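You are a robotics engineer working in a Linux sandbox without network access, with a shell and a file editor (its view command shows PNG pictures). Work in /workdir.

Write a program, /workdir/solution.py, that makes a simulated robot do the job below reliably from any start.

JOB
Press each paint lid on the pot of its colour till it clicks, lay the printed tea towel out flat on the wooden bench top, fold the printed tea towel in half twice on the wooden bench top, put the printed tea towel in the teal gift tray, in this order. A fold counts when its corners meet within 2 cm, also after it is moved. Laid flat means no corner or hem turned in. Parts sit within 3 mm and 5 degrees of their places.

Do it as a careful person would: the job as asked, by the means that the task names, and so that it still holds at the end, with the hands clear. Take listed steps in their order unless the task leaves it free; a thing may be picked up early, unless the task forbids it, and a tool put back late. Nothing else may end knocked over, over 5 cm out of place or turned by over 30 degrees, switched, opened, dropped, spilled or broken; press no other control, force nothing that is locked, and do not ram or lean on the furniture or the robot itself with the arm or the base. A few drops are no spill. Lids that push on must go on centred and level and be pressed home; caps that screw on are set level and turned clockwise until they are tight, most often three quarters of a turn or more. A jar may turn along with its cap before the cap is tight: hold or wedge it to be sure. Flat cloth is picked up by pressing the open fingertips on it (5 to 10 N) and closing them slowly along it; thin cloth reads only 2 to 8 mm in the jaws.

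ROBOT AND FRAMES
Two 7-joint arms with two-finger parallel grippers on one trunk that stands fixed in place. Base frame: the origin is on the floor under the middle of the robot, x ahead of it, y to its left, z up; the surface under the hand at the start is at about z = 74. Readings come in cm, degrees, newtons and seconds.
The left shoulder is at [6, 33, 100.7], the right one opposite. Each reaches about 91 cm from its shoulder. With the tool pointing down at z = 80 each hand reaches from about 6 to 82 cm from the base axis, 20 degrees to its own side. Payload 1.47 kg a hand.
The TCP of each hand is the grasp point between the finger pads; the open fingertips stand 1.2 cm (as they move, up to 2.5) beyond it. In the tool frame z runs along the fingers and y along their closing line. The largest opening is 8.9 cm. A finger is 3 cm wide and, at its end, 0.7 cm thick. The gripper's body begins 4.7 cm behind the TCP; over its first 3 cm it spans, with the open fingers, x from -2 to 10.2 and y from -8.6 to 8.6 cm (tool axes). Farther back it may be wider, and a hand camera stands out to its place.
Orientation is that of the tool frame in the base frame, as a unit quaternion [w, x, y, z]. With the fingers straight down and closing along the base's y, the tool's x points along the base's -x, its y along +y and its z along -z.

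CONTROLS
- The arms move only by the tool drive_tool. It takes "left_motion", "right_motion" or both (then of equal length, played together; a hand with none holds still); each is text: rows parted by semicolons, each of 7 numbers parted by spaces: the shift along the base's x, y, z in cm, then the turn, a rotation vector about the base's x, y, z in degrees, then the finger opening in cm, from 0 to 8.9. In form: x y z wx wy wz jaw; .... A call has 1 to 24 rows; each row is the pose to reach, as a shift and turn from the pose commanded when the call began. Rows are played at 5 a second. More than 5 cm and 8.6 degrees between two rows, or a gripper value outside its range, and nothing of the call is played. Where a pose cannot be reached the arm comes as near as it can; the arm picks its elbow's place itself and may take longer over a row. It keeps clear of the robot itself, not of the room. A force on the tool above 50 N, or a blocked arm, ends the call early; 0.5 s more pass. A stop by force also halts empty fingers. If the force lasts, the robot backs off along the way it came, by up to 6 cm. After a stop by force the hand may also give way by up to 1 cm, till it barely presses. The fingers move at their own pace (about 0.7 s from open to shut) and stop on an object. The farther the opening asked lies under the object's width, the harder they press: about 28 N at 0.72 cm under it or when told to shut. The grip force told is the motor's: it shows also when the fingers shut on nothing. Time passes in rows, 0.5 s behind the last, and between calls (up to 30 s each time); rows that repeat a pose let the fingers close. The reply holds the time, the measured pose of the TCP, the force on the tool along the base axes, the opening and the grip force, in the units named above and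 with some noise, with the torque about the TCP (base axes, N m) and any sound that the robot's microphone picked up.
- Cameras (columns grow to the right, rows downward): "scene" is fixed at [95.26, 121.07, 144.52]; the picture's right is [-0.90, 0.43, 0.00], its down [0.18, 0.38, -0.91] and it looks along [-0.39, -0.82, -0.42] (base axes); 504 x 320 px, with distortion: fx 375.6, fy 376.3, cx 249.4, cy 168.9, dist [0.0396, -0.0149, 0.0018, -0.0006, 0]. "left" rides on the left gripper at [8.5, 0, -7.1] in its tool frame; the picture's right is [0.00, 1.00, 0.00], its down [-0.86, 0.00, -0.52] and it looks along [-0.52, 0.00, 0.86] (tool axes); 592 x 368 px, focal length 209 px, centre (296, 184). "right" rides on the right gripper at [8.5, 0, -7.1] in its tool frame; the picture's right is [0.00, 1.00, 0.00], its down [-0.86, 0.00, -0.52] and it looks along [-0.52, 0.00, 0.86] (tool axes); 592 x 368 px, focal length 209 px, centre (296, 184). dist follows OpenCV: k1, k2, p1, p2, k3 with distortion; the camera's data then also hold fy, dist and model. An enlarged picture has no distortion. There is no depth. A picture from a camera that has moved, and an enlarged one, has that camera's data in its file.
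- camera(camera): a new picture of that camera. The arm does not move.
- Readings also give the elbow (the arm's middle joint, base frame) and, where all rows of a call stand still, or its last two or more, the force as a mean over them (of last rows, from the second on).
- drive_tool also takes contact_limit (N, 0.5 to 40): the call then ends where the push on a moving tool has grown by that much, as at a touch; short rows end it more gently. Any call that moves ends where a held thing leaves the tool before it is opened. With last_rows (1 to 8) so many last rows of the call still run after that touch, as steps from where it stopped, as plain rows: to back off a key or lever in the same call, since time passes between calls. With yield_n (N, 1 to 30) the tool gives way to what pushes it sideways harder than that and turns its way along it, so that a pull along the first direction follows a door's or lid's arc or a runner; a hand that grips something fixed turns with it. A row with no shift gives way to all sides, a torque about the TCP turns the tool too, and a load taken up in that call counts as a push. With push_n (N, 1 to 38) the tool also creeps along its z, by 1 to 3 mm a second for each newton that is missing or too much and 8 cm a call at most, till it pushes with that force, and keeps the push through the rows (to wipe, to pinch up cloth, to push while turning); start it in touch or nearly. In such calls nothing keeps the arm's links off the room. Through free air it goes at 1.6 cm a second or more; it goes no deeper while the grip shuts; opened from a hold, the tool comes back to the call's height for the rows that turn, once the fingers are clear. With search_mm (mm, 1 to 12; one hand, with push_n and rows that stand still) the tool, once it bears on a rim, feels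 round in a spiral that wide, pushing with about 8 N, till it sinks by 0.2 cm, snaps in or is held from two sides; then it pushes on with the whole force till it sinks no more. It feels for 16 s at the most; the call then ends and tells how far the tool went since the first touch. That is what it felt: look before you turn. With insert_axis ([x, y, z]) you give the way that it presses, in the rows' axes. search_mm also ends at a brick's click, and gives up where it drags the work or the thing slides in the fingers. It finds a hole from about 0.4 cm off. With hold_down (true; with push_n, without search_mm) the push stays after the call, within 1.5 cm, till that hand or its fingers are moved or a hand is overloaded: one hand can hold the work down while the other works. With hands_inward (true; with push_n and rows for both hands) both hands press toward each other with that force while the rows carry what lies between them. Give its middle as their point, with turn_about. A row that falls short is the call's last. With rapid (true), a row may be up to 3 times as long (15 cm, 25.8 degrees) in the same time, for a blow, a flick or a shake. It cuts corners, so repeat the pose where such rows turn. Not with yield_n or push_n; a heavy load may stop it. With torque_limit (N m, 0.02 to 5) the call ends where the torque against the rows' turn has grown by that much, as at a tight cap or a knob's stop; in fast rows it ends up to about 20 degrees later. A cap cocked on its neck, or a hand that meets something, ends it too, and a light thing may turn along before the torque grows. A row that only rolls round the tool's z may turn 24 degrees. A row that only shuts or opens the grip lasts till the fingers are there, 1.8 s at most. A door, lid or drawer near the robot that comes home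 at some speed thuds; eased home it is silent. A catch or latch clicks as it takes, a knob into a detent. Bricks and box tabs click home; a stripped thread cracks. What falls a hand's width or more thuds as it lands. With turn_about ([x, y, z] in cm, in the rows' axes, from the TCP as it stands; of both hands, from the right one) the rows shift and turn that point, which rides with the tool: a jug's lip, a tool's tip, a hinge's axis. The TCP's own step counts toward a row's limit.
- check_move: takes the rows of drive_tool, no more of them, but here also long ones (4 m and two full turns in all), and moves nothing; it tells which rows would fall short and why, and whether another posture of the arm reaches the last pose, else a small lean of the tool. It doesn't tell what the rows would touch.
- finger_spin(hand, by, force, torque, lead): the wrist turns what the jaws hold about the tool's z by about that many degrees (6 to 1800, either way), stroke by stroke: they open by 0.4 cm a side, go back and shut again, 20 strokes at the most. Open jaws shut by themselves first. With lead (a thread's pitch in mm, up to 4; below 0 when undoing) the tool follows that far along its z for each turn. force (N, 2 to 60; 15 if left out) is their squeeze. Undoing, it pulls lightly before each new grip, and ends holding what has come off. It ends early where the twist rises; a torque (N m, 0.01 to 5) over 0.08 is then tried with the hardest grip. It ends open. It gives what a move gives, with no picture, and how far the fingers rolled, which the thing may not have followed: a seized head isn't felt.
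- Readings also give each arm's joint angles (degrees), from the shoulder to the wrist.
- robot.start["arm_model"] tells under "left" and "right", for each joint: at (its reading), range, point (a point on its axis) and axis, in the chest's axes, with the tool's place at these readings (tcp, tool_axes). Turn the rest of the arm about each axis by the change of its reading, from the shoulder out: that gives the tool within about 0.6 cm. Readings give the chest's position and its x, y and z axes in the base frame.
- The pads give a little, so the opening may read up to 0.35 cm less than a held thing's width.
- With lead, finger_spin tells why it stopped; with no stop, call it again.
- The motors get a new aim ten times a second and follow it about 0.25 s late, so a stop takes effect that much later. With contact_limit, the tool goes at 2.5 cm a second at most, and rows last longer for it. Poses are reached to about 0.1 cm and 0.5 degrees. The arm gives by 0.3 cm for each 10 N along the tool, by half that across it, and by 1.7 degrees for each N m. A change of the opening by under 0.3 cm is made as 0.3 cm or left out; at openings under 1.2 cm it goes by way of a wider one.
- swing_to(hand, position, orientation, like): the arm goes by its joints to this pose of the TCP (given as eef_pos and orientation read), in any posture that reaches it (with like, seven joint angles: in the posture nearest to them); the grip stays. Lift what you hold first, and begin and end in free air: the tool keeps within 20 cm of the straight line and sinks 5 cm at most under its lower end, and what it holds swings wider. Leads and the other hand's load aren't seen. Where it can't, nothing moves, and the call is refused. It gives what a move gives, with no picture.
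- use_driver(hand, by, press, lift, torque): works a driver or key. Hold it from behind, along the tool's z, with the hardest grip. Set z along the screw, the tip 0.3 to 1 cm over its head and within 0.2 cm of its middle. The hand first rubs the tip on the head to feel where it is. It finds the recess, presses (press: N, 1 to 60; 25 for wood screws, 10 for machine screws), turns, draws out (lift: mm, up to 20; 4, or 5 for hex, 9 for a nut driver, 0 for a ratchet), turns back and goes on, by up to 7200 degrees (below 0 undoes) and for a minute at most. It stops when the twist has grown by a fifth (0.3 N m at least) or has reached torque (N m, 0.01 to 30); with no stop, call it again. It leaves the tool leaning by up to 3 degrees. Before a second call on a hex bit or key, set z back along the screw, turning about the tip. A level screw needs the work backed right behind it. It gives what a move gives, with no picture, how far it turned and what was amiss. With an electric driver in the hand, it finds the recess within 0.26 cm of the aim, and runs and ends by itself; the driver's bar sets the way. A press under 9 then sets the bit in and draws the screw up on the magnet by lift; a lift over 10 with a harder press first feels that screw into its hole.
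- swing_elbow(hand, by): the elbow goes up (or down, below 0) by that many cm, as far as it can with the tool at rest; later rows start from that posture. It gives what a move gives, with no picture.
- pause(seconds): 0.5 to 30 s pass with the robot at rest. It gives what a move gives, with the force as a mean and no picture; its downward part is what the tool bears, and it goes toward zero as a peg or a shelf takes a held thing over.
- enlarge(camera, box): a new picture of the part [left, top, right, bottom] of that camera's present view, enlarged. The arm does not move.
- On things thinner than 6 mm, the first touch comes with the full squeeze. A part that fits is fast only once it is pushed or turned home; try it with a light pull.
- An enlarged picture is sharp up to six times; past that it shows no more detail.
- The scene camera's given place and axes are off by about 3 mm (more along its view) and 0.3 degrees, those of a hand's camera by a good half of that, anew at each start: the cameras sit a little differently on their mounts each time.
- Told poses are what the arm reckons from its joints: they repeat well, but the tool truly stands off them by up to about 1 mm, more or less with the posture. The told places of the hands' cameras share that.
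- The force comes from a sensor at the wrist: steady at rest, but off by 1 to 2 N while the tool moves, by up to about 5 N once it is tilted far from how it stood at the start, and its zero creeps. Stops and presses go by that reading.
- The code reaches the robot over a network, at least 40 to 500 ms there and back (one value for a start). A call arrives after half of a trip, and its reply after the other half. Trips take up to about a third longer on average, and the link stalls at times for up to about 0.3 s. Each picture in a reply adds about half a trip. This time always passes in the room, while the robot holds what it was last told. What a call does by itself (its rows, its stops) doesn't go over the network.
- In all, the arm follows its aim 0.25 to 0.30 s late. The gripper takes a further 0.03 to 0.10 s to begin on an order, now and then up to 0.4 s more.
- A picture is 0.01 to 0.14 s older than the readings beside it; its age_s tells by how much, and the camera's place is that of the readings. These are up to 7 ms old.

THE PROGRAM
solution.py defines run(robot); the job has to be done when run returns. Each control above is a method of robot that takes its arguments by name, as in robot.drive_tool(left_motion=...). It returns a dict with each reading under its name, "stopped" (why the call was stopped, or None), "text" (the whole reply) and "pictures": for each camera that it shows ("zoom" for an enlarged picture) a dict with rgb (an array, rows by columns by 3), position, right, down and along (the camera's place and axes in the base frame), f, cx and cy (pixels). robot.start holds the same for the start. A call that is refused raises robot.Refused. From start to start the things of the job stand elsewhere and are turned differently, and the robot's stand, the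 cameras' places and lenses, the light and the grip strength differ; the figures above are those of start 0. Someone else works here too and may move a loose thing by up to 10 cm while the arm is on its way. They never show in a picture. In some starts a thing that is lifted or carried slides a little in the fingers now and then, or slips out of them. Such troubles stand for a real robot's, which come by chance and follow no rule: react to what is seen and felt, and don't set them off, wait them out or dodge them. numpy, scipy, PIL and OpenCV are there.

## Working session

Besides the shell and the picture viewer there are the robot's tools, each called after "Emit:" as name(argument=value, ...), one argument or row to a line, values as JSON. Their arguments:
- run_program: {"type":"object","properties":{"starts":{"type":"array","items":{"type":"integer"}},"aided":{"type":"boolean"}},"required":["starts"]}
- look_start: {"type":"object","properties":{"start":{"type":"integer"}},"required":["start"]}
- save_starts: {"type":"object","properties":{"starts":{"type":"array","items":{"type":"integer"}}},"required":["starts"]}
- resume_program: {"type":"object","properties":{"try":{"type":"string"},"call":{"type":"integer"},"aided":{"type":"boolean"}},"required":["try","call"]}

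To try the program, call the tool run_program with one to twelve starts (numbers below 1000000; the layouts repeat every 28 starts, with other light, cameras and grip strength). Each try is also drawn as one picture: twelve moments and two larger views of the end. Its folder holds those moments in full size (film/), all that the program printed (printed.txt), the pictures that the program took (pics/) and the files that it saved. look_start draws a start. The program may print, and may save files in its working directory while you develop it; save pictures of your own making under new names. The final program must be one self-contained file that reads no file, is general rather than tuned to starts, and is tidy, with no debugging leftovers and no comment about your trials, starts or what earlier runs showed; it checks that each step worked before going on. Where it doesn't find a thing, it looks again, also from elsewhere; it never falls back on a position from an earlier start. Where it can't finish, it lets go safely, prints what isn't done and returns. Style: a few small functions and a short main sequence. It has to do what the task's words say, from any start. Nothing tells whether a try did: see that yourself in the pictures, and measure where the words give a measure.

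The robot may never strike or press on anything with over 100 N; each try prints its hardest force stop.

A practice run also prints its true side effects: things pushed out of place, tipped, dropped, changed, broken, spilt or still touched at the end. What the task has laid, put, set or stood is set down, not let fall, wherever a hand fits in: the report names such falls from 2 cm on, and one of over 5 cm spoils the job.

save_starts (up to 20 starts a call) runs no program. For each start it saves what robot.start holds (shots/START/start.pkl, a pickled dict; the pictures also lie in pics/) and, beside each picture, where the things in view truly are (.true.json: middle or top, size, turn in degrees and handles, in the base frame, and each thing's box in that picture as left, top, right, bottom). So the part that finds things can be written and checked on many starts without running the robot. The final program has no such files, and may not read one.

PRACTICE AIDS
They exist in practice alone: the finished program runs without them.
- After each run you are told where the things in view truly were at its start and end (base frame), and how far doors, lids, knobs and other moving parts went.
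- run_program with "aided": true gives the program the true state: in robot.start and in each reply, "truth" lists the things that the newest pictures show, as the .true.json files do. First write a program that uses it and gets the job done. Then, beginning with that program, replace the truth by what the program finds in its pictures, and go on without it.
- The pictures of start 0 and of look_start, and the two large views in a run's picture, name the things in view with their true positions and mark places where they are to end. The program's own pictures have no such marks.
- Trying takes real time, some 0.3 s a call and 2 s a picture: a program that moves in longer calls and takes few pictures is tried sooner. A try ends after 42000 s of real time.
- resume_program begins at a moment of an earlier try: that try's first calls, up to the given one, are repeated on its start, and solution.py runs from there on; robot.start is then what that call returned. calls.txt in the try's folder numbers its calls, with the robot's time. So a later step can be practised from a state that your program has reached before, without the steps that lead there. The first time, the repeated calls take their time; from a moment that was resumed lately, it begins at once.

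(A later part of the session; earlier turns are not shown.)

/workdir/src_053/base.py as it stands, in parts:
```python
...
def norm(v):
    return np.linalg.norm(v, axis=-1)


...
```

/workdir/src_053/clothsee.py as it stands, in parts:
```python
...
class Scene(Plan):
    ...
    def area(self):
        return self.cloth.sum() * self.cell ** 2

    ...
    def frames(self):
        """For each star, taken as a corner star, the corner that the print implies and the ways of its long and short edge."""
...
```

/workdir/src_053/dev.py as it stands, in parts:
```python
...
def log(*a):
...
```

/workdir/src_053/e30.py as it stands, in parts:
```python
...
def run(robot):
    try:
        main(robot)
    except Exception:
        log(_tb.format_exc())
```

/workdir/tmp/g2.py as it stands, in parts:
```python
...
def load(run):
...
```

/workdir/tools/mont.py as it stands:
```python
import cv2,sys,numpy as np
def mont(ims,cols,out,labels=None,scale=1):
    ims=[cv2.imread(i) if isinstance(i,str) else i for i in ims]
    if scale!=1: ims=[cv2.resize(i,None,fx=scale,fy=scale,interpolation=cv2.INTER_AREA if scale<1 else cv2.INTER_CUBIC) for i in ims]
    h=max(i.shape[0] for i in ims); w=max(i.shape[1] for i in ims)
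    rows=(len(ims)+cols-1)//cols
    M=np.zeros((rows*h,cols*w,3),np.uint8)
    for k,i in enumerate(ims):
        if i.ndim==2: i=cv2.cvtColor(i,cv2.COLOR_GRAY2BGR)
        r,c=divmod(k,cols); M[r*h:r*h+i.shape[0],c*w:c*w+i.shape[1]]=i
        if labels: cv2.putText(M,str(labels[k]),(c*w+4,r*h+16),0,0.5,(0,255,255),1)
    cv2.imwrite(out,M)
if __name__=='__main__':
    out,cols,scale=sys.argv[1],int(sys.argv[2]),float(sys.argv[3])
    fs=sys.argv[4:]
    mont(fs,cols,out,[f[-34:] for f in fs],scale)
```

```bash
cd /workdir; for s in 619 625 627 631 635 639; do echo == $s; grep "^TIP\|^CHECK\|^FETCHED\|^EARS\|SETBACK [a-z]* [a-z]* [a-z]* [a-z]*.*\[" runs/053_start$s/log.txt | sed 's/np.float64//g' | cut -c1-170 | awk '/^FETCHED/{print "FETCHED"; next} /^EARS/{printf "EARS "; next} {print}'; done; python - <<'E'
import re,glob,numpy as np
for d in sorted(glob.glob('/workdir/runs/053_start*')):
    m=0
    for l in open(d+'/log.txt'):
        if l.startswith('#'):
            for p in re.findall(r'[lr] n=\d+ \[([^\]]*)\]',l):
                p=np.array(eval(p))
                if p[2]<89: m=max(m,np.hypot(p[4],p[5]))
    print(d[-3:],round(m),end='; ')
E
```

```text
== 619
CHECK attempt 0
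FETCHED
TIP 3.0 52.96 [([29.9, -5.1], (0.0)), ([55.8, -4.4], (0.68))] 0.24 [2.1, 22.2, 46.1, 37.7] [47.5, 28.8, 0.7, 10.9]
EARS CHECK attempt 1
FETCHED
TIP 3.0 47.68 [] 0.24 [31.7, 43.0, 22.4, 1.0] [11.7, 0.3, 25.6, 43.6]
EARS CHECK attempt 2
FETCHED
TIP 3.0 32.36 [] 0.36 [0.9, 24.0, 24.1, 3.5] [26.4, 4.0, 7.3, 28.6]
TIP 3.0 35.02 [] 0.28 [24.1, 3.4, 5.2, 26.2] [4.4, 25.1, 23.7, 2.4]
TIP 3.0 32.21 [] 0.28 [3.1, 25.6, 23.9, 1.3] [27.6, 5.2, 6.1, 26.4]
TIP 3.0 30.32 [] 0.36 [26.8, 2.0, 1.9, 24.8] [2.1, 26.2, 24.8, 3.6]
SETBACK no two opposite corners found ['spread', 'take_diagonal']
== 625
CHECK attempt 0
FETCHED
TIP 3.0 48.19 [([32.9, -17.0], (0.29))] 0.23 [23.8, 3.3, 32.9, 41.4] [21.3, 42.5, 15.4, 0.3]
EARS CHECK attempt 1
FETCHED
TIP 3.0 30.36 [] 0.31 [20.6, 2.2, 2.2, 24.0] [10.1, 28.3, 28.0, 7.7]
TIP 3.0 30.45 [] 0.31 [5.9, 22.0, 25.5, 7.6] [19.6, 4.2, 14.8, 19.0]
TIP 3.0 41.64 [] 0.29 [20.4, 3.2, 31.9, 37.7] [23.9, 41.6, 11.0, 3.2]
TIP 3.0 42.35 [] 0.36 [28.6, 32.0, 22.9, 3.0] [19.1, 4.0, 16.1, 32.5]
EARS CHECK attempt 2
FETCHED
TIP 3.0 30.64 [] 0.44 [4.4, 22.0, 23.4, 3.6] [26.8, 2.5, 6.7, 24.0]
TIP 3.0 51.82 [] 0.16 [41.6, 35.2, 4.3, 27.7] [0.5, 10.8, 45.3, 38.9]
EARS EARS SETBACK the fingers did not get the corner ['spread', 'take_ear']
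== 627
CHECK attempt 0
FETCHED
TIP 3.0 41.05 [([61.7, -30.9], (0.6))] 0.22 [2.2, 26.7, 31.5, 36.4] [33.9, 24.9, 6.4, 7.0]
TIP 3.0 50.52 [([33.6, -26.4], (0.0))] 0.33 [37.2, 41.7, 20.9, 4.9] [19.1, 0.6, 32.0, 44.4]
EARS SETBACK the edge is out of shape ['finish', 'fold_across', 'turn_over', 'take_edge']
CHECK attempt 1
TIP 3.0 32.73 [] 0.33 [2.6, 25.8, 20.7, 2.5] [33.9, 19.7, 18.9, 33.4]
TIP 3.0 30.08 [] 0.3 [30.5, 14.0, 19.5, 28.8] [7.9, 20.3, 29.7, 7.2]
TIP 3.0 29.97 [] 0.33 [0.8, 22.4, 25.5, 12.5] [25.6, 6.0, 11.8, 20.2]
TIP 3.0 30.71 [] 0.33 [27.9, 3.4, 17.2, 25.2] [7.4, 23.7, 10.9, 8.5]
SETBACK no two opposite corners found ['spread', 'take_diagonal']
TIP 3.0 31.76 [] 0.3 [7.4, 27.4, 31.0, 17.2] [33.1, 16.6, 1.6, 23.2]
TIP 3.0 50.84 [([33.8, -22.9], (0.02)), ([47.8, -43.0], (0.16))] 0.33 [42.5, 37.3, 0.7, 22.3] [0.6, 30.3, 42.8, 28.6]
EARS CHECK attempt 2
FETCHED
TIP 3.0 44.45 [] 0.18 [24.1, 3.3, 34.8, 33.6] [15.0, 37.6, 7.5, 6.7]
EARS == 631
CHECK attempt 0
FETCHED
TIP 3.0 55.23 [([28.2, -8.3], (0.0))] 0.2 [1.8, 19.2, 43.5, 31.8] [43.4, 33.1, 1.1, 14.0]
EARS EARS CHECK attempt 1
FETCHED
TIP 3.0 49.75 [([34.4, -5.5], (0.0))] 0.24 [32.9, 40.0, 24.2, 1.9] [18.2, 0.1, 22.5, 39.6]
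EARS CHECK attempt 2
FETCHED
TIP 3.0 29.03 [] 0.41 [4.2, 19.8, 22.3, 4.3] [19.5, 5.2, 6.1, 22.3]
TIP 3.0 34.9 [] 0.6 [27.3, 16.2, 15.3, 25.5] [0.3, 23.8, 23.5, 5.0]
TIP 3.0 39.29 [([44.4, -8.1], (0.51))] 0.24 [30.0, 33.1, 18.5, 4.5] [9.5, 3.2, 20.3, 35.2]
TIP 3.0 43.04 [] 0.41 [22.2, 1.4, 24.1, 32.5] [21.9, 31.9, 11.4, 1.0]
EARS == 635
CHECK attempt 0
FETCHED
TIP 3.0 52.63 [] 0.24 [2.5, 23.5, 45.8, 31.2] [47.4, 26.3, 0.5, 22.1]
EARS SETBACK a hand fell short ['finish', 'fold_across', 'close_view', 'carry']
CHECK attempt 1
TIP 3.0 46.36 [([41.4, -28.1], (0.0)), ([48.0, -15.8], (0.26))] 0.24 [36.9, 36.7, 2.8, 2.6] [4.6, 9.1, 36.2, 37.4]
TIP 3.4 47.36 [([41.1, -27.5], (0.11)), ([48.6, -15.3], (0.61))] 0.24 [37.2, 36.9, 2.8, 2.6] [0.7, 13.0, 35.6, 36.9]
EARS CHECK attempt 2
TIP 3.0 53.43 [] 0.24 [43.3, 34.4, 2.9, 21.0] [0.6, 11.1, 43.3, 34.7]
EARS EARS EARS CHECK attempt 3
TIP 3.0 32.26 [] 0.44 [28.7, 15.8, 18.5, 29.8] [8.7, 19.9, 28.9, 7.6]
TIP 3.0 34.17 [] 0.24 [22.2, 30.8, 29.7, 17.5] [33.0, 11.8, 11.5, 19.2]
TIP 3.0 39.53 [([51.8, -18.8], (0.04)), ([65.9, -23.7], (0.28))] 0.28 [34.3, 19.9, 18.1, 26.4] [1.6, 31.4, 33.3, 16.7]
SETBACK no two opposite corners found ['spread', 'take_diagonal']
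== 639
CHECK attempt 0
FETCHED
TIP 3.0 35.32 [] 0.59 [4.3, 19.7, 33.6, 27.5] [29.5, 15.2, 4.0, 8.0]
TIP 3.0 48.04 [([40.8, -6.7], (0.0))] 0.36 [38.3, 24.9, 5.6, 24.6] [0.3, 16.0, 34.7, 20.4]
EARS EARS EARS CHECK attempt 1
TIP 3.0 29.08 [] 0.26 [2.2, 22.1, 2.8, 2.2] [24.6, 10.4, 22.8, 23.2]
TIP 3.0 32.8 [] 0.36 [26.0, 12.4, 18.4, 29.4] [5.0, 18.7, 19.6, 1.6]
TIP 3.0 51.48 [([39.2, 1.8], (0.0))] 0.2 [34.0, 44.0, 17.8, 0.4] [11.2, 0.4, 35.9, 44.4]
EARS CHECK attempt 2
FETCHED
TIP 3.0 36.24 [] 0.2 [23.3, 4.2, 2.1, 25.4] [14.5, 28.2, 32.9, 9.5]
TIP 3.0 31.93 [] 0.36 [12.2, 23.2, 26.2, 9.6] [14.2, 5.0, 1.7, 18.3]
SETBACK no two opposite corners found ['spread', 'take_diagonal']
616 20; 618 28; 619 14; 622 30; 625 22; 626 10; 627 36; 631 20; 632 33; 634 74; 635 37; 639 30; 
```

```bash
cd /workdir; cat > tmp/g6.py <<'E'
import re,glob,numpy as np
R=[]
for d in sorted(glob.glob('/workdir/runs/053_start*')+glob.glob('/workdir/runs/047_start*')+glob.glob('/workdir/runs/042_start*')):
    L=[l for l in open(d+'/log.txt').read().split('\n') if not l.startswith('LOAD')]; first=False; att=0
    for i,l in enumerate(L):
        if l.startswith('CHECK attempt'): att=int(l.split()[2]); first=att>0
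        if l=='PRESS' and '| r' not in L[i-1] and len(L)>i+3:
            m=[re.search(r'([lr]) n=\d+ \[([^\]]*)\] F\[([^\]]*)\] w([\d.]+)',x) for x in L[i-1:i+3:1]]
            if not(m[0] and m[2] and m[3]) or abs(float(m[0][4])-4.04)>0.09: continue
            if 'n=24' not in L[i+3] and m[0][1]=='r' or 'PIC' in L[i+3]: continue
            nxt=next((x for x in L[i:] if x.startswith(('TIP','FETCHED'))),'')
            R.append((first,att>0,m[0][1],eval(m[0][2])[2]-74,eval(m[0][3])[2],eval(m[2][3])[2],float(m[3][4]),nxt.split()[2] if nxt.startswith('TIP') else '-',d[-12:]))
            first=False
for r in sorted(R,key=lambda r:(r[0],r[4])):
    if r[0]: print(r[2],'z %.2f F %.1f>%.1f w %.2f'%r[3:7],r[7],r[8])
A=np.array([(r[4],r[6],float(r[7])) for r in R if r[7]!='-' and r[1]])
for lo,hi in((0,5),(5,7),(7,10),(10,40)):
    k=(A[:,0]>=lo)&(A[:,0]<hi); print(lo,hi,k.sum(),'single %.2f'%(A[k,1]<0.26).mean(),'ok %.2f'%(A[k,2]>42).mean())
for lo,hi in((0,.26),(.26,.31),(.31,2)):
    k=(A[:,1]>=lo)&(A[:,1]<hi); print(lo,hi,k.sum(),'ok %.2f'%(A[k,2]>42).mean())
E
python tmp/g6.py
```

```text
r z 0.42 F 2.2>5.2 w 0.24 42.08 042_start567
r z 0.21 F 2.6>4.9 w 0.27 30.75 042_start539
r z 0.35 F 2.8>4.8 w 0.40 52.62 042_start552
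r z 0.47 F 3.1>5.5 w 0.36 50.84 042_start573
r z 0.44 F 3.2>3.9 w 0.32 33.47 042_start536
r z 0.14 F 3.3>5.3 w 0.55 33.16 042_start564
r z 0.40 F 5.1>6.2 w 0.33 30.71 053_start627
r z 0.23 F 5.3>4.2 w 0.20 36.24 053_start639
r z 0.11 F 5.4>7.9 w 0.20 53.43 053_start635
r z 0.65 F 5.5>3.7 w 0.36 35.35 042_start561
r z 0.18 F 5.8>9.2 w 0.55 30.56 047_start612
r z 0.19 F 5.8>7.7 w 0.92 43.11 047_start613
r z 0.14 F 5.9>7.9 w 0.33 32.8 053_start639
r z 0.14 F 6.3>6.0 w 0.24 49.75 053_start631
r z 0.68 F 6.4>8.2 w 0.30 30.04 042_start545
r z 0.17 F 6.5>6.1 w 0.24 34.17 053_start635
r z 0.05 F 6.7>6.2 w 0.23 46.29 053_start626
r z 0.57 F 6.8>9.9 w 0.51 46.7 053_start616
l z 0.63 F 7.3>6.5 w 0.24 - 047_start595
l z 0.68 F 7.8>9.1 w 0.24 - 053_start622
l z 0.60 F 8.4>11.7 w 0.76 - 053_start622
l z 0.57 F 8.6>11.7 w 0.16 - 047_start601
l z 0.57 F 9.2>8.5 w 0.81 - 047_start592
l z 0.68 F 9.6>9.9 w 0.18 - 053_start627
l z 0.78 F 10.1>7.6 w 0.12 - 053_start618
l z 0.72 F 10.2>11.4 w 0.29 - 053_start616
l z 0.76 F 10.8>11.6 w 0.21 - 042_start557
l z 0.78 F 10.9>6.9 w 0.13 - 042_start533
l z 0.66 F 11.0>12.4 w 0.39 - 053_start625
l z 0.65 F 11.0>13.6 w 0.21 - 053_start626
l z 0.63 F 11.4>16.0 w 0.76 - 053_start619
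l z 0.70 F 11.7>14.1 w 0.43 - 047_start587
l z 0.80 F 12.0>11.4 w 0.20 - 053_start632
l z 0.76 F 12.2>9.6 w 0.29 - 053_start625
l z 0.79 F 12.5>11.2 w 0.07 - 042_start557
l z 0.68 F 12.9>12.5 w 0.20 - 053_start619
l z 0.79 F 13.2>9.1 w 0.04 - 053_start631
l z 0.76 F 14.6>17.9 w 0.40 - 047_start608
0 5 24 single 0.50 ok 0.54
5 7 26 single 0.31 ok 0.38
7 10 1 single 0.00 ok 1.00
10 40 0 single nan ok nan
0 0.26 20 ok 0.70
0.26 0.31 8 ok 0.12
0.31 2 23 ok 0.39/workdir/tmp/g6.py:18: RuntimeWarning: Mean of empty slice.
  k=(A[:,0]>=lo)&(A[:,0]<hi); print(lo,hi,k.sum(),'single %.2f'%(A[k,1]<0.26).mean(),'ok %.2f'%(A[k,2]>42).mean())
numpy/_core/_methods.py:144: RuntimeWarning: invalid value encountered in scalar divide
  ret = ret.dtype.type(ret / rcount)
```

```bash
cd /workdir; cat tools/pk.py; ls runs/053_start616/pics | head -8; ls runs/053_start616/pics | wc -l; cat tmp/t7.py | head -50; cat src/dry.py
```

```text
# pk.py RUN start[:nth],.. KEY[+off],.. cols scale [l,t,r,b] : picture before each log key -> tmp/a.png
import re,sys,glob,os; sys.path.insert(0,'/workdir/tools')
from common import *
run=sys.argv[1]; keys=sys.argv[3].split(',')
ims=[];lab=[]
for s in sys.argv[2].split(','):
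    s,*n=s.split(':'); d=f'/workdir/runs/{run}_start{s}'
    L=open(d+'/log.txt').read().split('\n')
    P=sorted((p for p in glob.glob(d+'/pics/*.png') if not os.path.basename(p).startswith('000')),key=lambda p:int(os.path.basename(p).split('_')[0]))
    for key in keys:
        key,*off=key.split('+')
        idx=[i for i,l in enumerate(L) if l.startswith(key)]
        if not idx: continue
        i=idx[int(n[0]) if n else -1]
        k=sum(' PIC ' in l for l in L[:i])-1+(int(off[0]) if off else 0)
        im=cv2.imread(P[k])
        if len(sys.argv)>6:
            l,t,r,b=map(int,sys.argv[6].split(',')); im=im[t:b,l:r]
        ims.append(im); lab.append(f'{s} {key} {os.path.basename(P[k])[:-4]}')
h=max(i.shape[0] for i in ims); w=max(i.shape[1] for i in ims)
mont([cv2.resize(i,(w,h)) for i in ims],int(sys.argv[4]),'/workdir/tmp/a.png',lab,float(sys.argv[5]))
000_left.json
000_left.png
000_right.json
000_right.png
000_scene.json
000_scene.png
003_left.json
003_left.png
294
# offline rehearsal with IK check of every row
import sys; sys.path.insert(0,'tools')
from fake import *
import ik as K
g={}; exec(open('solution.py').read(),g)
class F2(Fake):
    q={'left':None,'right':None}
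    def drive_tool(s,**kw):
        st0=s.st
        for h in ('left','right'):
            if h+'_motion' in kw:
                rs=kw[h+'_motion'].split(';'); m=0
                for i in range(1,len(rs)+1):
                    t=s.t; b=g['Bot'].__new__(g['Bot']); b.state=Fake.drive_tool(s,**{h+'_motion':';'.join(rs[:i])}); s.st=st0; s.t=t
                    m=max(m,g['stretch'](h,b.pose(h)))
                if m>64.35: print('STRETCHWARN',h,round(m,2),b.pose(h).round(1))
        st=Fake.drive_tool(s,**kw); b=g['Bot'].__new__(g['Bot']); b.state=st
        for h in ('left','right'):
            if h+'_motion' in kw and kw[h+'_motion'].count(';')>1:
                p=b.pose(h); q,e=K.ik(h,p)
                rel=p[3]-g['heading'](p[:3]-g['SHOULDER'][h])
                if e>0.3 or not 10<rel<350: print('IKWARN',h,p.round(1),round(e,1),round(rel))
        return st
g['run'](F2(int(sys.argv[1])))


TOP = 76.5
W = {}
_log = log
_init = Plan.__init__
Bot.width = lambda self, h: 0.5
Bot.wrench = lambda self, h: vec(0, 0, 11 if self.pose(h)[2] < TOP + 1.2 else 0, 0, 0, 0)
zoom = lambda *a: None


def fake_look(self, cam, box=None):
    if cam == "scene":
        return None
    p = self.pose(cam); R = rotation(p)
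    return dict(position=tcp(p) + R.apply([8.5, 0, -7.1]), right=R.apply([0, 1, 0]), down=R.apply([-.856, 0, -.517]), along=R.apply([-.517, 0, .856]), f=209, cx=296, cy=184, rgb=np.zeros((240, 592, 3), np.uint8))


Bot.look = fake_look


def paint(self, pic, z, low, high, cell):
    _init(self, pic, z, low, high, cell)
    xy = self.xy; rgb = self.rgb
    rgb[:] = 60
    rgb[xy[..., 0] > W["xn"]] = (140, 110, 88)
    rgb[(abs(xy - W["tray"]) < TRAY_SIZE / 2).all(-1)] = (20, 130, 140)
    o, u, v, a, b = W["towel"]
    q = (xy - o) @ np.array([u, v]).T
    m = (q > 0).all(-1) & (q < (a, b)).all(-1)
    rgb[m] = 235
    rgb[m & (norm((q - STARS[0] + (5.33, 3.5)) % (10.67, 7) - (5.33, 3.5)) < 1.2)] = (50, 80, 190)
    rgb[m & (norm((q - HEARTS[0] + (5.33, 3.5)) % (10.67, 7) - (5.33, 3.5)) < 1.2) & (q[..., 1] > 3) & (q[..., 1] < 32)] = (200, 50, 50)
    rgb[~self.seen] = 0


Plan.__init__ = paint


def log(*a):
    _log(*a)
    b = W.get("bench"); k = str(a[0])
    if k.startswith("#") and b:
        _log("    elbows", b.bot.state["left_elbow"], b.bot.state["right_elbow"], b.bot.state["left_joint angles"], b.bot.state["right_joint angles"])
    if k == "PRESS":
        W["n"] += 1
        if W["n"] == 1:
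            W["towel"] = vec(b.edge + 24, b.lane + 2), toward(25), toward(115), 33, 14
        if W["n"] == 2:
            W["towel"] = vec(b.edge + 16, b.lane - 5), toward(-20), toward(70), 33, 14
        if W["n"] == 3:
            s = 1 if START % 2 else -1
            W["towel"] = vec(b.edge + 7, min(b.lane + 10, 0) - 4), toward(-20 - 36 * s), toward(-20 + 54 * s), 30, 20
        if W["n"] == 4:
            W["towel"] = vec(b.edge + 12, b.lane + 1), toward(-54), toward(36), 30, 30
        if W["n"] == 5:
            W["towel"] = vec(max(b.edge + 4, 27), b.lane - 17.5), X, Y, 40, 35
            if START > 0 and START % 2:
                W["towel"] = vec(b.edge + 18, b.lane + 18), -Y, X, 42, 35
        if W["n"] == 6:
            W["towel"] = vec(max(b.edge + 3, 26), b.lane - 17.5), X, Y, 49, 35.4
    if k == "ENDS" and W["n"] >= 6 and a[1] < 4:
        W["m"] = W.get("m", 0) + 1
        x = max(b.edge + 28, 55) - 24.3
        if W["m"] == 1:
            W["towel"] = vec(x, b.lane - 17.5), X, Y, 24.3, 35
        if W["m"] == 2:
            W["towel"] = W["towel"][:4] + (28,)
        if W["m"] == 3:
            W["towel"] = W["towel"][0] + (0, 8), X, Y, 24.3, 10
    if k == "ENDS" and a[1] == 4:
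        W["m"] = 9
    if k == "SHUT" and W.get("m") == 9:
        W["towel"] = W["towel"][0] + (0, 8), X, Y, 24.3, 10
    if k == "HUNG":
        W["towel"] = b.tray - (9.6, 13.15), X, Y, 17.5, 24.3
    if k == "HELD" and W.get("m") == 2:
        W["towel"] = vec(W["towel"][0][0], max(W["towel"][0][1], min(-12, b.tray[1] - 38))), X, Y, 24.3, 17.5


def run(robot):
    try:
        bot = Bot(Spy(robot))
        W.update(xn=TRUTH["wooden bench top"]["top"][0] - 40, tray=vec(*TRUTH["towel tray"]["top"][:2]), n=0)
        W["towel"] = vec(*TRUTH["printed tea towel"]["centre"][:2]) - (10, 7), X, Y, 20, 14
        W["bench"] = bench = Bench(bot)
        log("BENCH", bench.edge, bench.lane, bench.tray, bench.tray_way)
        bot.go("right", pose((38, -46), 114, 340), pose((58, bench.lane - 36), 85, 180))
        pack_towel(bot, bench)
        log("DONE")
    except Exception:
        log(_tb.format_exc())

wood_colour = lambda pic: (np.log(145 / 93), np.log(93))
Scene.lies_flat = lambda self: self.area() > 1600

white_balance = lambda pic: np.ones(3)
GROSS = GROSS2 = lambda: 0; REPAIR = lambda bot, bench, scene: scene
```

```bash
cd /workdir; cat tools/common.py; cat > tmp/v1.py <<'E'
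# print-implied top corner vs truth
import re,sys,glob,os,json,ast,pickle; sys.path.insert(0,'/workdir/tools')
import numpy as np,cv2
g={}; exec(''.join(open('/workdir/src/%s.py'%n).read() for n in('base','geom','dev','lidsee','clothsee')),g)
def tw(l): return np.array([list(map(float,t.split())) for t in re.findall(r'\(([-\d. ]+)\)',l.split('TW')[1].split('xy')[0])])
def loadpic(p):
    j=json.load(open(p[:-4]+'.json')); d={k:np.array(v,float) if k in('position','right','down','along') else v for k,v in j.items()}
    d['rgb']=cv2.imread(p)[:,:,::-1].copy(); return d
def items(run,keys):
  for d in sorted(glob.glob(f'/workdir/runs/{run}_start*')):
    L=open(d+'/log.txt').read().split('\n'); o=None; k=-1
    P=sorted((p for p in glob.glob(d+'/pics/*.png') if not os.path.basename(p).startswith('000')),key=lambda p:int(os.path.basename(p).split('_')[0]))
    G={h:g['white_balance'](loadpic(d+'/pics/000_%s.png'%h)) for h in('left','right')}
    for l in L:
        if ' PIC ' in l: k+=1; cam=l.split()[4]
        if l.startswith('VIEW_flat') and l.split()[2]=='True':
            c=tw(l); m=c.mean(0); o=[int(np.argmax((c-m)[:,:2]@v)) for v in ((1,-1),(-1,-1),(-1,1),(1,1))]
        if o and l.startswith(keys):
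            pic=loadpic(P[k]); pic['rgb']=np.uint8(np.minimum(pic['rgb']*G[cam],255))
            yield d[-3:],l,pic,tw(l)[o],P[k]
if __name__=='__main__':
  np.set_printoptions(precision=1,suppress=True,linewidth=190,sign=' ')
  for s,l,pic,T,p in items('053',('FOLDED','INTRAY')):
    tray=l[0]=='I'; m=T[:,:2].mean(0)
    two=tray or np.ptp(T[:,1])<25 or float(l.split()[3])<700
    sc=g['Scene'](pic,74+(0.9 if tray else 0.5),(m-32,m+32),0.2)
    F=[(xy,ax) for xy,ax in sc.frames()]
    out=[]
    for t in ([T[3]] if two else [T[1],T[2]]):
        near=[xy-t[:2] for xy,ax in F if np.linalg.norm(xy-t[:2])<3.5]
        out.append(np.array(near).tolist() and np.round(near,1).tolist())
    print(s,'T' if tray else '2' if two else '1','D %.1f'%np.linalg.norm((T[:,None]-T)[...,:2],axis=-1).max() if two else 'pairs %.1f %.1f'%(np.linalg.norm((T[0]-T[1])[:2]),np.linalg.norm((T[2]-T[3])[:2])),'stars',len(sc.stars),len(sc.hearts),'area %.0f'%sc.area(),out,'z %.1f'%T[3,2],os.path.basename(p)[:-4])
E
python tmp/v1.py
```

```text
import sys,json,glob,os,pickle,cv2,numpy as np
sys.path.insert(0,'/workdir/tools')
from mont import mont
import re
GAINS={}
def loadpic(f,raw=False):
    p=json.load(open(f[:-4]+'.json'))
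    for k in ('position','right','down','along'): p[k]=np.array(p[k],float)
    p['rgb']=cv2.imread(f)[:,:,::-1].copy(); p['file']=f
    if not raw and '/runs/' in f and not f.endswith('scene.png'):
        d=os.path.dirname(os.path.dirname(f)); cam=f[:-4].split('_')[-1]
        if cam=='zoom':
            ps=[q for q in sorted(glob.glob(d+'/pics/*.png')) if not os.path.basename(q).startswith('000')]
            cam=re.search(r'PIC %d (\w+)'%ps.index(f),open(d+'/log.txt').read()).group(1)
        if cam!='scene':
            if (d,cam) not in GAINS: GAINS[d,cam]=src('base','geom')['white_balance'](loadpic(d+'/pics/000_%s.png'%cam,True))
            p['rgb']=np.uint8(np.minimum(p['rgb']*GAINS[d,cam],255))
    return p
def runpics(r):
    return [loadpic(f) for f in sorted(glob.glob(f'/workdir/runs/{r}/pics/*.png')) if not os.path.basename(f).startswith('000')]
def start(s): return pickle.load(open(f'/workdir/shots/{s}/start.pkl','rb'))
def truth(s): return {t['name']:t for t in json.load(open(f'/workdir/shots/{s%28}/pics/000_scene.true.json'))['things']}
def src(*names):
    g={}
    exec(''.join(open(f'/workdir/src/{n}.py').read() for n in names),g)
    return g
616 1 pairs 1.4 1.3 stars 12 8 area 905 [[[2.6, 2.0], [1.0, -0.5]], [[1.1, 0.7], [2.9, -1.6]]] z 1.3 303_right
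616 2 D 2.1 stars 5 4 area 470 [[[1.6, 2.4], [0.6, -0.3]]] z 0.4 331_right
616 T D 6.8 stars 5 4 area 445 [[[-2.5, 1.8], [0.1, 0.6]]] z 0.8 378_left
616 1 pairs 1.1 0.5 stars 13 8 area 905 [[[2.8, 1.9], [1.2, -0.5]], [[1.1, 0.5], [2.8, -2.0]]] z 0.7 514_right
616 2 D 27.2 stars 6 3 area 505 [[[0.1, 1.2]]] z 0.6 542_right
616 1 pairs 0.9 1.3 stars 12 8 area 905 [[[1.8, 1.4], [0.1, -1.0]], [[0.8, 0.9], [2.4, -1.5]]] z 0.1 732_right
616 2 D 1.4 stars 6 4 area 455 [[[1.8, 2.6], [0.7, -0.2]]] z 1.7 760_right
616 T D 3.6 stars 6 4 area 424 [[[-0.5, 1.8]]] z 0.9 804_left
618 1 pairs 1.4 0.4 stars 13 8 area 897 [[[2.2, 2.6], [0.7, 0.0]], [[0.1, 0.5], [1.9, -1.8]]] z 0.7 324_right
618 2 D 13.9 stars 6 3 area 471 [[]] z 1.4 353_right
618 1 pairs 1.0 1.5 stars 11 8 area 879 [[[1.0, 0.5]], [[0.8, 1.2], [2.4, -1.3]]] z 1.0 539_right
618 2 D 1.7 stars 7 4 area 465 [[[1.8, 1.9], [0.4, -0.7]]] z 1.8 567_right
618 T D 3.3 stars 6 4 area 434 [[[-1.7, 2.7], [0.8, 1.1]]] z 2.2 612_left
619 1 pairs 0.8 1.0 stars 11 8 area 870 [[[1.0, 0.4]], [[1.5, -0.1]]] z 1.2 300_right
619 2 D 3.1 stars 8 4 area 459 [[[1.6, 2.2], [0.5, -0.5]]] z 1.0 328_right
619 T D 3.9 stars 5 4 area 403 [[[-1.0, 2.7], [1.2, 0.8]]] z 0.5 375_left
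619 1 pairs 0.5 2.1 stars 10 8 area 884 [[[1.5, 0.5]], [[2.3, 0.9]]] z 0.1 507_right
619 2 D 2.0 stars 7 4 area 463 [[[1.9, 1.6], [0.4, -0.9]]] z 2.1 549_right
619 T D 1.9 stars 7 4 area 442 [[[-0.9, 1.9], [1.2, -0.1]]] z 2.6 593_left
622 1 pairs 1.5 1.1 stars 13 8 area 890 [[[1.9, 2.2], [0.3, -0.3]], [[0.6, 0.4], [2.4, -1.9]]] z 1.3 314_right
622 2 D 2.4 stars 4 4 area 451 [[[1.4, 2.8], [0.2, 0.2]]] z 1.2 343_right
622 T D 2.8 stars 7 4 area 417 [[[-2.3, 2.3], [0.2, 0.8]]] z 1.7 390_left
622 1 pairs 0.9 0.2 stars 10 8 area 898 [[[1.4, 2.7], [0.1, 0.1]], [[1.3, -0.1]]] z 1.1 548_right
622 2 D 1.4 stars 5 4 area 458 [[[0.7, 2.4], [-0.5, -0.3]]] z 0.8 577_right
622 T D 2.3 stars 5 4 area 440 [[[-2.2, 1.6], [0.3, -0.0]]] z 0.5 622_left
622 1 pairs 2.1 0.8 stars 10 8 area 899 [[[2.8, 1.6], [1.6, -1.1]], [[2.2, 0.4]]] z 0.9 781_right
622 2 D 1.6 stars 6 4 area 468 [[[1.0, 2.5], [0.1, -0.4]]] z 0.8 810_right
622 T D 2.8 stars 6 4 area 453 [[[-2.1, 1.6], [0.5, 0.3]]] z 0.9 855_left
625 1 pairs 1.5 1.9 stars 10 8 area 895 [[[1.5, 1.8], [-0.1, -0.6]], [[0.5, 1.3], [2.3, -1.1]]] z 1.3 303_right
625 2 D 2.5 stars 9 4 area 465 [[[1.0, 3.0], [0.3, 0.1]]] z 0.9 331_right
625 T D 4.6 stars 8 4 area 442 [[[-0.0, 2.6]]] z 0.6 378_left
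625 1 pairs 1.4 0.7 stars 14 8 area 901 [[[2.5, 0.9], [0.9, -1.6]], [[0.5, 0.7], [2.3, -1.6]]] z 0.6 600_right
625 2 D 2.4 stars 5 4 area 451 [[[2.8, -0.4]]] z 2.0 629_right
625 T D 2.3 stars 6 4 area 456 [[[-1.5, 2.2], [1.2, 0.8]]] z 1.7 674_left
626 1 pairs 0.8 1.6 stars 14 8 area 909 [[[1.6, 1.8], [0.2, -0.8]], [[0.8, 1.9], [2.7, -0.2]]] z 0.5 324_right
626 2 D 1.1 stars 7 4 area 476 [[[1.1, 3.2], [0.3, 0.4]]] z 1.5 354_right
626 T D 2.4 stars 8 4 area 454 [[[-0.6, 0.8]]] z 1.7 401_left
627 1 pairs 0.3 1.1 stars 11 8 area 876 [[[2.1, 2.6], [0.9, -0.1]], [[1.7, 0.3]]] z 0.3 388_right
627 1 pairs 1.2 1.5 stars 11 8 area 892 [[[2.2, 1.9], [0.7, -0.6]], [[1.3, 0.1]]] z 1.3 634_right
627 2 D 2.5 stars 7 4 area 473 [[[1.2, 2.5], [0.1, -0.3]]] z 0.6 662_right
627 T D 3.7 stars 6 4 area 470 [[[-2.7, 1.6], [-0.1, 0.0]]] z 0.8 708_left
631 1 pairs 0.7 0.9 stars 13 8 area 905 [[[2.1, 2.3], [0.6, -0.3]], [[0.3, 0.7], [2.1, -1.6]]] z 1.3 306_right
631 2 D 2.4 stars 4 4 area 469 [[[1.4, 3.0], [0.2, 0.4]]] z 0.9 335_right
631 T D 3.1 stars 5 4 area 421 [[[-2.6, 2.2], [-0.2, 0.4]]] z 1.2 381_left
631 1 pairs 0.8 0.9 stars 10 8 area 898 [[[1.2, 0.4]], [[1.8, 0.1]]] z 0.5 517_right
631 2 D 2.9 stars 6 4 area 461 [[[1.5, 1.9], [-0.2, -0.4]]] z 1.3 559_right
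631 T D 3.0 stars 6 4 area 404 [[[-2.0, 2.0], [0.4, 0.3]]] z 1.1 604_left
632 1 pairs 1.7 1.1 stars 12 8 area 898 [[[2.2, 1.7], [0.6, -0.8]], [[-0.3, 0.9], [1.5, -1.5]]] z 0.5 493_right
632 2 D 1.9 stars 4 4 area 458 [[[1.5, 2.2], [0.3, -0.5]]] z 2.1 520_right
632 T D 1.7 stars 4 4 area 432 [[[-2.4, 1.6], [0.3, 0.2]]] z 2.0 565_left
632 1 pairs 0.2 1.3 stars 14 8 area 898 [[[1.4, 1.7], [-0.3, -0.6]], [[0.1, 0.9], [1.7, -1.6]]] z 0.1 829_right
632 2 D 0.5 stars 6 4 area 444 [[[1.3, 3.0], [0.2, -0.0]]] z 1.4 857_right
632 T D 2.8 stars 7 4 area 433 [[[-2.9, 1.7], [-0.1, 0.4]]] z 1.6 902_left
634 1 pairs 1.4 1.0 stars 11 8 area 892 [[[1.3, 0.5]], [[1.5, 0.6]]] z 0.1 548_right
634 2 D 2.0 stars 8 4 area 469 [[[2.5, 1.5], [1.3, -1.2]]] z 2.3 574_right
635 1 pairs 1.6 0.8 stars 13 8 area 916 [[[1.6, 2.6], [0.5, -0.2]], [[0.0, 1.1], [2.2, -0.9]]] z 0.5 312_right
635 1 pairs 0.8 3.0 stars 14 8 area 918 [[[2.0, 2.3], [0.7, -0.4]], [[2.0, 2.7]]] z 1.2 474_right
635 2 D 4.1 stars 6 4 area 484 [[[1.3, 3.1], [0.3, 0.3]]] z 0.6 502_right
639 1 pairs 1.1 3.0 stars 10 8 area 875 [[[2.3, 2.2], [0.8, -0.2]], [[0.6, 1.3], [2.4, -1.1]]] z 0.5 390_right
639 2 D 3.3 stars 6 4 area 457 [[[1.2, 2.8], [0.1, 0.1]]] z 1.1 419_right
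639 1 pairs 1.7 0.9 stars 10 8 area 874 [[[0.7, 0.5]], [[1.8, 0.3]]] z 1.2 588_right
639 2 D 1.5 stars 8 4 area 458 [[[1.7, 2.2], [-0.0, -0.2]]] z 1.1 617_right
639 T D 1.6 stars 6 4 area 425 [[[1.3, 2.3]]] z 2.4 663_left
```

```bash
cd /workdir; cat > tmp/g7.py <<'E'
import re,glob,ast,numpy as np,itertools
def tw(l): return np.array([list(map(float,t.split())) for t in re.findall(r'\(([-\d. ]+)\)',l.split('TW')[1].split('xy')[0])])
R=[];Q=[]
for d in sorted(glob.glob('/workdir/runs/053_start*')):
    L=open(d+'/log.txt').read().split('\n'); cur=None
    for l in L:
        if l.startswith(('JUDGE ','INTRAY')): cur=dict(kind=l[0],out=[],pr=[])
        if cur is None: continue
        if l.startswith('OUTLINE'):
            a=[np.array(ast.literal_eval(x)) for x in re.findall(r'\[[^\]]*\]',l)[:3]]; cur['out'].append((a,tw(l)))
        if l.startswith('PROBES'):
            m=re.match(r'PROBES (\[.*?\]) (\S+) (\[.*?\])',l); cur['pr'].append((float(m[2]),ast.literal_eval(m[3]),tw(l)))
        if l.startswith('GAUGE'):
            (c,u,v),t0=cur['out'][0]; W=np.array([u,v]); t1=tw(l); c1=cur['out'][1][0][0]
            rs=[((t[:,:2]-c)@W.T)[:,k] for k,(f,h,t) in enumerate(cur['pr'])]
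            r0=(t0[:,:2]-c)@W.T
            ok=all(abs(rs[k]-r0[:,k]).max()<0.9 for k in(0,1)) and r0.min()>-9
            if ok:
                for k,(f,h,t) in enumerate(cur['pr']): R.append((np.array(h),rs[k].min(),f,d[-3:],cur['kind'],k))
                Q.append((cur['pr'],(c1-c)@W.T,np.linalg.norm((t1[:,None]-t1)[...,:2],axis=-1).max(),d[-3:],cur['kind']))
X=np.arange(-2.6,-.5,.4)
def est(h,ref,drop,first):
    p=h[1+first:]; x=X[first:first+len(p)]
    top={'a':h[0],'m':None,'b':max(h[0],p[0]),'c':(h[0]+p[0])/2}[ref]; best=h[0]
    for i,z in enumerate(p):
        t=(best if top is None else top)-drop
        if z<t:
            if i==0: return x[0]-0.6
            return x[i-1]+0.4*np.clip((p[i-1]-t)/(p[i-1]-z),0,1)
        best=max(best,z)
    return x[-1]+0.2
res=[]
for ref,drop,first in itertools.product('ambc',(.02,.03,.04,.05,.06,.07,.08,.1),(0,1)):
    e=np.array([np.clip(est(h,ref,drop,first),-2.6,0)-np.clip(t,-2.6,-.4) for h,t,*_ in R]); m=np.median(e)
    res.append((np.mean(np.minimum(abs(e-m),1)),m,np.mean(abs(e-m)>.6),ref,drop,first))
res.sort(); print(len(R)); [print('%.3f bias %.2f out %.2f'%r[:3],r[3:]) for r in res[:10]]
_,m,_,ref,drop,first=res[0]
for pr,sh,D,s,k in sorted(Q,key=lambda q:q[2]):
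    e=np.array([est(np.array(h),ref,drop,first)-m for f,h,t in pr])
    print(s,k,'true %.1f'%D,'gauge %.2f / %.2f'%(np.linalg.norm(e),np.linalg.norm(sh-e)),(-e).round(1),'excess',[round(max(h)-f,2) for f,h,t in pr],[round(max(h)-h[0],2) for f,h,t in pr])
E
python tmp/g7.py
```

```text
54
0.259 bias 0.00 out 0.13 ('m', 0.05, 1)
0.264 bias 0.00 out 0.13 ('b', 0.05, 1)
0.266 bias 0.00 out 0.11 ('m', 0.06, 0)
0.267 bias 0.07 out 0.09 ('b', 0.06, 0)
0.268 bias 0.14 out 0.09 ('c', 0.05, 0)
0.269 bias 0.00 out 0.11 ('b', 0.05, 0)
0.269 bias 0.00 out 0.09 ('c', 0.03, 1)
0.269 bias -0.00 out 0.11 ('m', 0.05, 0)
0.274 bias -0.02 out 0.13 ('m', 0.04, 1)
0.275 bias 0.00 out 0.13 ('a', 0.04, 1)
632 J true 0.4 gauge 0.57 / 0.76 [0.4 0.4] excess [0.11, 0.15] [0.04, 0.04]
622 J true 1.1 gauge 1.62 / 1.93 [1.3 0.9] excess [0.13, 0.14] [0.05, 0.03]
626 J true 1.2 gauge 1.58 / 1.84 [0.9 1.3] excess [0.12, 0.16] [0.04, 0.08]
639 J true 1.3 gauge 1.54 / 1.70 [1.  1.2] excess [0.11, 0.12] [0.03, 0.02]
622 J true 1.6 gauge 1.59 / 1.87 [1.  1.2] excess [0.07, 0.07] [0.0, 0.05]
616 J true 1.6 gauge 2.36 / 2.44 [1.8 1.5] excess [0.15, 0.14] [0.05, 0.03]
618 J true 1.6 gauge 1.96 / 2.05 [1.7 1.1] excess [0.13, 0.13] [0.0, 0.04]
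632 J true 1.6 gauge 1.76 / 1.70 [1.2 1.3] excess [0.12, 0.12] [0.02, 0.02]
632 I true 1.7 gauge 1.90 / 2.10 [1.4 1.3] excess [0.1, 0.11] [0.0, 0.03]
619 J true 2.0 gauge 1.76 / 2.06 [0.8 1.6] excess [0.12, 0.14] [0.03, 0.04]
616 J true 2.0 gauge 2.44 / 2.44 [2.  1.4] excess [0.1, 0.08] [0.0, 0.0]
619 I true 2.1 gauge 1.84 / 2.02 [1.2 1.4] excess [0.11, 0.12] [0.02, 0.03]
631 J true 2.3 gauge 3.08 / 3.91 [2.8 1.3] excess [0.12, 0.1] [0.0, 0.04]
626 I true 2.3 gauge 2.88 / 2.41 [0.7 2.8] excess [0.13, 0.11] [0.07, 0.0]
622 J true 2.3 gauge 3.13 / 3.49 [2.8 1.4] excess [0.1, 0.09] [0.0, 0.03]
622 I true 2.4 gauge 3.56 / 3.34 [2.8 2.2] excess [0.07, 0.08] [0.0, 0.0]
625 J true 2.5 gauge 2.12 / 2.08 [1.2 1.7] excess [0.08, 0.07] [0.01, 0.0]
627 J true 2.5 gauge 2.41 / 2.49 [1.7 1.7] excess [0.05, 0.06] [0.01, 0.01]
622 I true 2.8 gauge 3.38 / 3.23 [2.8 1.9] excess [0.02, 0.03] [0.0, 0.0]
619 J true 3.1 gauge 1.15 / 1.68 [0.9 0.7] excess [0.17, 0.18] [0.06, 0.07]
631 I true 3.1 gauge 3.50 / 3.10 [2.1 2.8] excess [0.05, 0.09] [0.0, 0.0]
631 J true 3.2 gauge 2.02 / 2.32 [1.8 1. ] excess [0.15, 0.16] [0.04, 0.09]
631 I true 3.2 gauge 2.48 / 2.15 [1.7 1.8] excess [0.13, 0.11] [0.06, 0.04]
635 J true 3.5 gauge 3.56 / 3.43 [2.2 2.8] excess [0.05, 0.03] [0.0, 0.0]
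618 I true 3.8 gauge 2.48 / 2.42 [1.9 1.6] excess [-0.06, -0.01] [0.0, 0.0]
627 I true 3.9 gauge 3.13 / 3.18 [2.8 1.4] excess [0.03, -0.01] [0.0, 0.0]
616 I true 7.0 gauge 2.92 / 3.29 [2.8 0.8] excess [-0.23, -0.19] [0.0, 0.01]
```

```bash
cd /workdir; cat > tmp/g8.py <<'E'
import sys,re,subprocess,itertools,numpy as np
sys.path.insert(0,'/workdir/tmp'); from g2 import *
np.set_printoptions(precision=2,suppress=True,linewidth=150)
out=subprocess.run('python /workdir/tmp/g5.py 038 039 040 042 041',shell=True,capture_output=True,text=True).stdout
T=[];pre=[]
for l in out.split('\n'):
    m=re.search(r'dx \[(.*?)\] dy \[(.*?)\] ([\d.]+)>',l)
    if m and float(m[3])<3.5 and (not l.startswith('041') or l[4:7] in('503','508')): T.append(np.array([m[1].split(),m[2].split(),[0]*4],float).T)
T=np.array(T); print(len(T),np.median(T,0).T,T.std(0).T)
R=load('053'); B=np.array([r['JUDGE'] for r in R if 'JUDGE' in r and D(r['JUDGE'])<5]); print(len(B),np.median(B,0).T,B.std(0).T)
best=[]
sm=lambda d,t=2:1/(1+np.exp((d-t)/.15))
for ux,uy,r,l in itertools.product(np.arange(-1.2,.7,.3),np.arange(-1.2,.7,.3),(-.6,-.3,0,.3,.6),(-.6,-.3,0,.3,.6)):
    off=np.array([[0,0,0],[r,0,0],[ux+l,uy,0],[ux,uy,0]]); b=B+off; t=b[:,None]+T
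    best.append(((sm(D(b))[:,None]*sm(D(t))).mean(),sm(D(b)).mean(),ux,uy,r,l))
best.sort(reverse=True); print(np.array(best[:10])); print([b for b in best if abs(np.array(b[2:])).max()<1e-6])
for r in R:
    if 'JUDGE' in r: print(r['s'],'x',r['JUDGE'][:,0],'y',r['JUDGE'][:,1],'z',r['JUDGE'][:,2],'%.1f %.1f'%(D(r['JUDGE']),D(r['JUDGE'],3)))
E
python tmp/g8.py
```

```text
18 [[-0.25 -0.05 -0.1   0.3 ]
 [ 0.35 -0.1   0.   -0.4 ]
 [ 0.    0.    0.    0.  ]] [[0.62 0.56 0.49 0.75]
 [0.43 0.37 0.52 0.52]
 [0.   0.   0.   0.  ]]
20 [[ 0.29  0.08 -0.16  0.04]
 [-0.36  0.2   0.46 -0.24]
 [ 0.15  0.4   0.5   1.15]] [[0.37 0.65 0.8  0.74]
 [0.5  0.46 0.54 0.8 ]
 [0.28 0.26 0.62 0.55]]
[[ 0.18  0.4  -0.6  -0.3   0.3   0.3 ]
 [ 0.18  0.41 -0.3  -0.3   0.6   0.3 ]
 [ 0.18  0.4  -0.6  -0.3   0.6   0.3 ]
 [ 0.18  0.44  0.    0.    0.    0.3 ]
 [ 0.17  0.39 -0.6  -0.3   0.6   0.6 ]
 [ 0.17  0.39 -0.3  -0.3   0.6   0.6 ]
 [ 0.17  0.42 -0.3   0.   -0.3   0.3 ]
 [ 0.17  0.47  0.3  -0.3   0.    0.3 ]
 [ 0.17  0.38 -0.6  -0.3   0.3   0.6 ]
 [ 0.17  0.48  0.3  -0.3   0.    0.  ]]
[(np.float64(0.16793412712073627), np.float64(0.4438156421912157), np.float64(2.220446049250313e-16), np.float64(2.220446049250313e-16), 0, 0)]
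616 x [ 0.62 -0.38 -0.07 -0.17] y [-1.1 -0.4  0.9  0.6] z [0.2 0.4 0.1 0.4] 2.1 2.1
616 x [  4.75   4.55   4.65 -13.95] y [  4.    5.5   5.  -14.5] z [0.7 0.9 1.  0.6] 27.2 27.2
616 x [ 0.12 -0.38 -0.58  0.82] y [-0.38  0.22  0.22 -0.08] z [0.2 0.3 0.5 1.7] 1.4 1.9
618 x [ 1.07  0.77  1.77 -3.62] y [ 3.27  3.47  2.97 -9.73] z [0.1 0.6 0.7 1.4] 13.9 13.9
618 x [ 0.1  0.6 -0.2 -0.5] y [-0.08  0.32  0.72 -0.98] z [0.1 0.1 1.3 1.8] 1.7 2.4
619 x [ 0.7  0.9 -2.2  0.6] y [-0.43  0.17 -0.03  0.27] z [0.1 0.1 0.4 1. ] 3.1 3.1
619 x [ 0.77  0.67 -0.23 -1.23] y [-0.58 -0.28  1.02 -0.18] z [0.7 0.7 0.2 2.1] 2.0 2.5
622 x [ 0.25 -0.75 -0.15  0.65] y [ 0.35  0.65  0.25 -1.25] z [0.1 0.8 1.1 1.2] 2.4 2.4
622 x [ 0.18 -0.32  0.18 -0.02] y [-0.35  0.45  0.65 -0.75] z [0.5 0.4 0.5 0.8] 1.4 1.4
622 x [ 0.2 -0.6  0.3  0.1] y [-1.1  0.2  0.4  0.5] z [0.2 0.3 0.1 0.8] 1.6 1.7
625 x [ 0.32 -1.38  0.02  1.02] y [-0.68 -0.28  0.72  0.22] z [0.1 0.2 0.1 0.9] 2.5 2.5
625 x [ 0.65  0.05  0.65 -1.35] y [-0.27  0.53  0.53 -0.77] z [0.8 0.6 1.3 2. ] 2.4 2.5
626 x [-0.35  0.15 -0.45  0.65] y [-0.07 -0.57  0.23  0.43] z [0.1 0.2 0.3 1.5] 1.1 1.8
627 x [-0.55 -1.25  1.25  0.55] y [-0.82  0.07  0.18  0.57] z [0.1 0.2 0.1 0.6] 2.5 2.5
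631 x [ 0.75  0.05 -0.25 -0.55] y [-0.   0.2  1.1 -1.3] z [1.1 0.7 0.8 0.9] 2.4 2.4
631 x [ 0.58  0.58 -1.42  0.28] y [ 0.3  1.  -1.1 -0.2] z [0.2 0.9 0.4 1.3] 2.9 2.9
632 x [ 0.73 -0.67 -0.17  0.12] y [-0.32  0.07  1.07 -0.82] z [0.5 0.4 0.7 2.1] 1.9 2.4
632 x [ 0.   0.1  0.  -0.1] y [-0.1  0.2  0.2 -0.3] z [0.3 0.6 0.9 1.4] 0.5 1.1
634 x [ 0.12  0.62 -0.38 -0.38] y [-0.57  0.33  1.12 -0.88] z [0.1 0.7 2.8 2.3] 2.0 3.2
635 x [ 0.53  0.73  0.03 -1.27] y [-1.55 -0.95  0.35  2.15] z [0.1 0.2 0.1 0.6] 4.1 4.1
639 x [ 0.85  0.15 -2.15  1.15] y [ 0.45  0.85 -0.55 -0.75] z [0.1 0.9 0.5 1.1] 3.3 3.4
639 x [ 0.15  0.55  0.05 -0.75] y [-0.78  0.52  0.52 -0.28] z [0.1 0.6 0.7 1.1] 1.5 1.6
```

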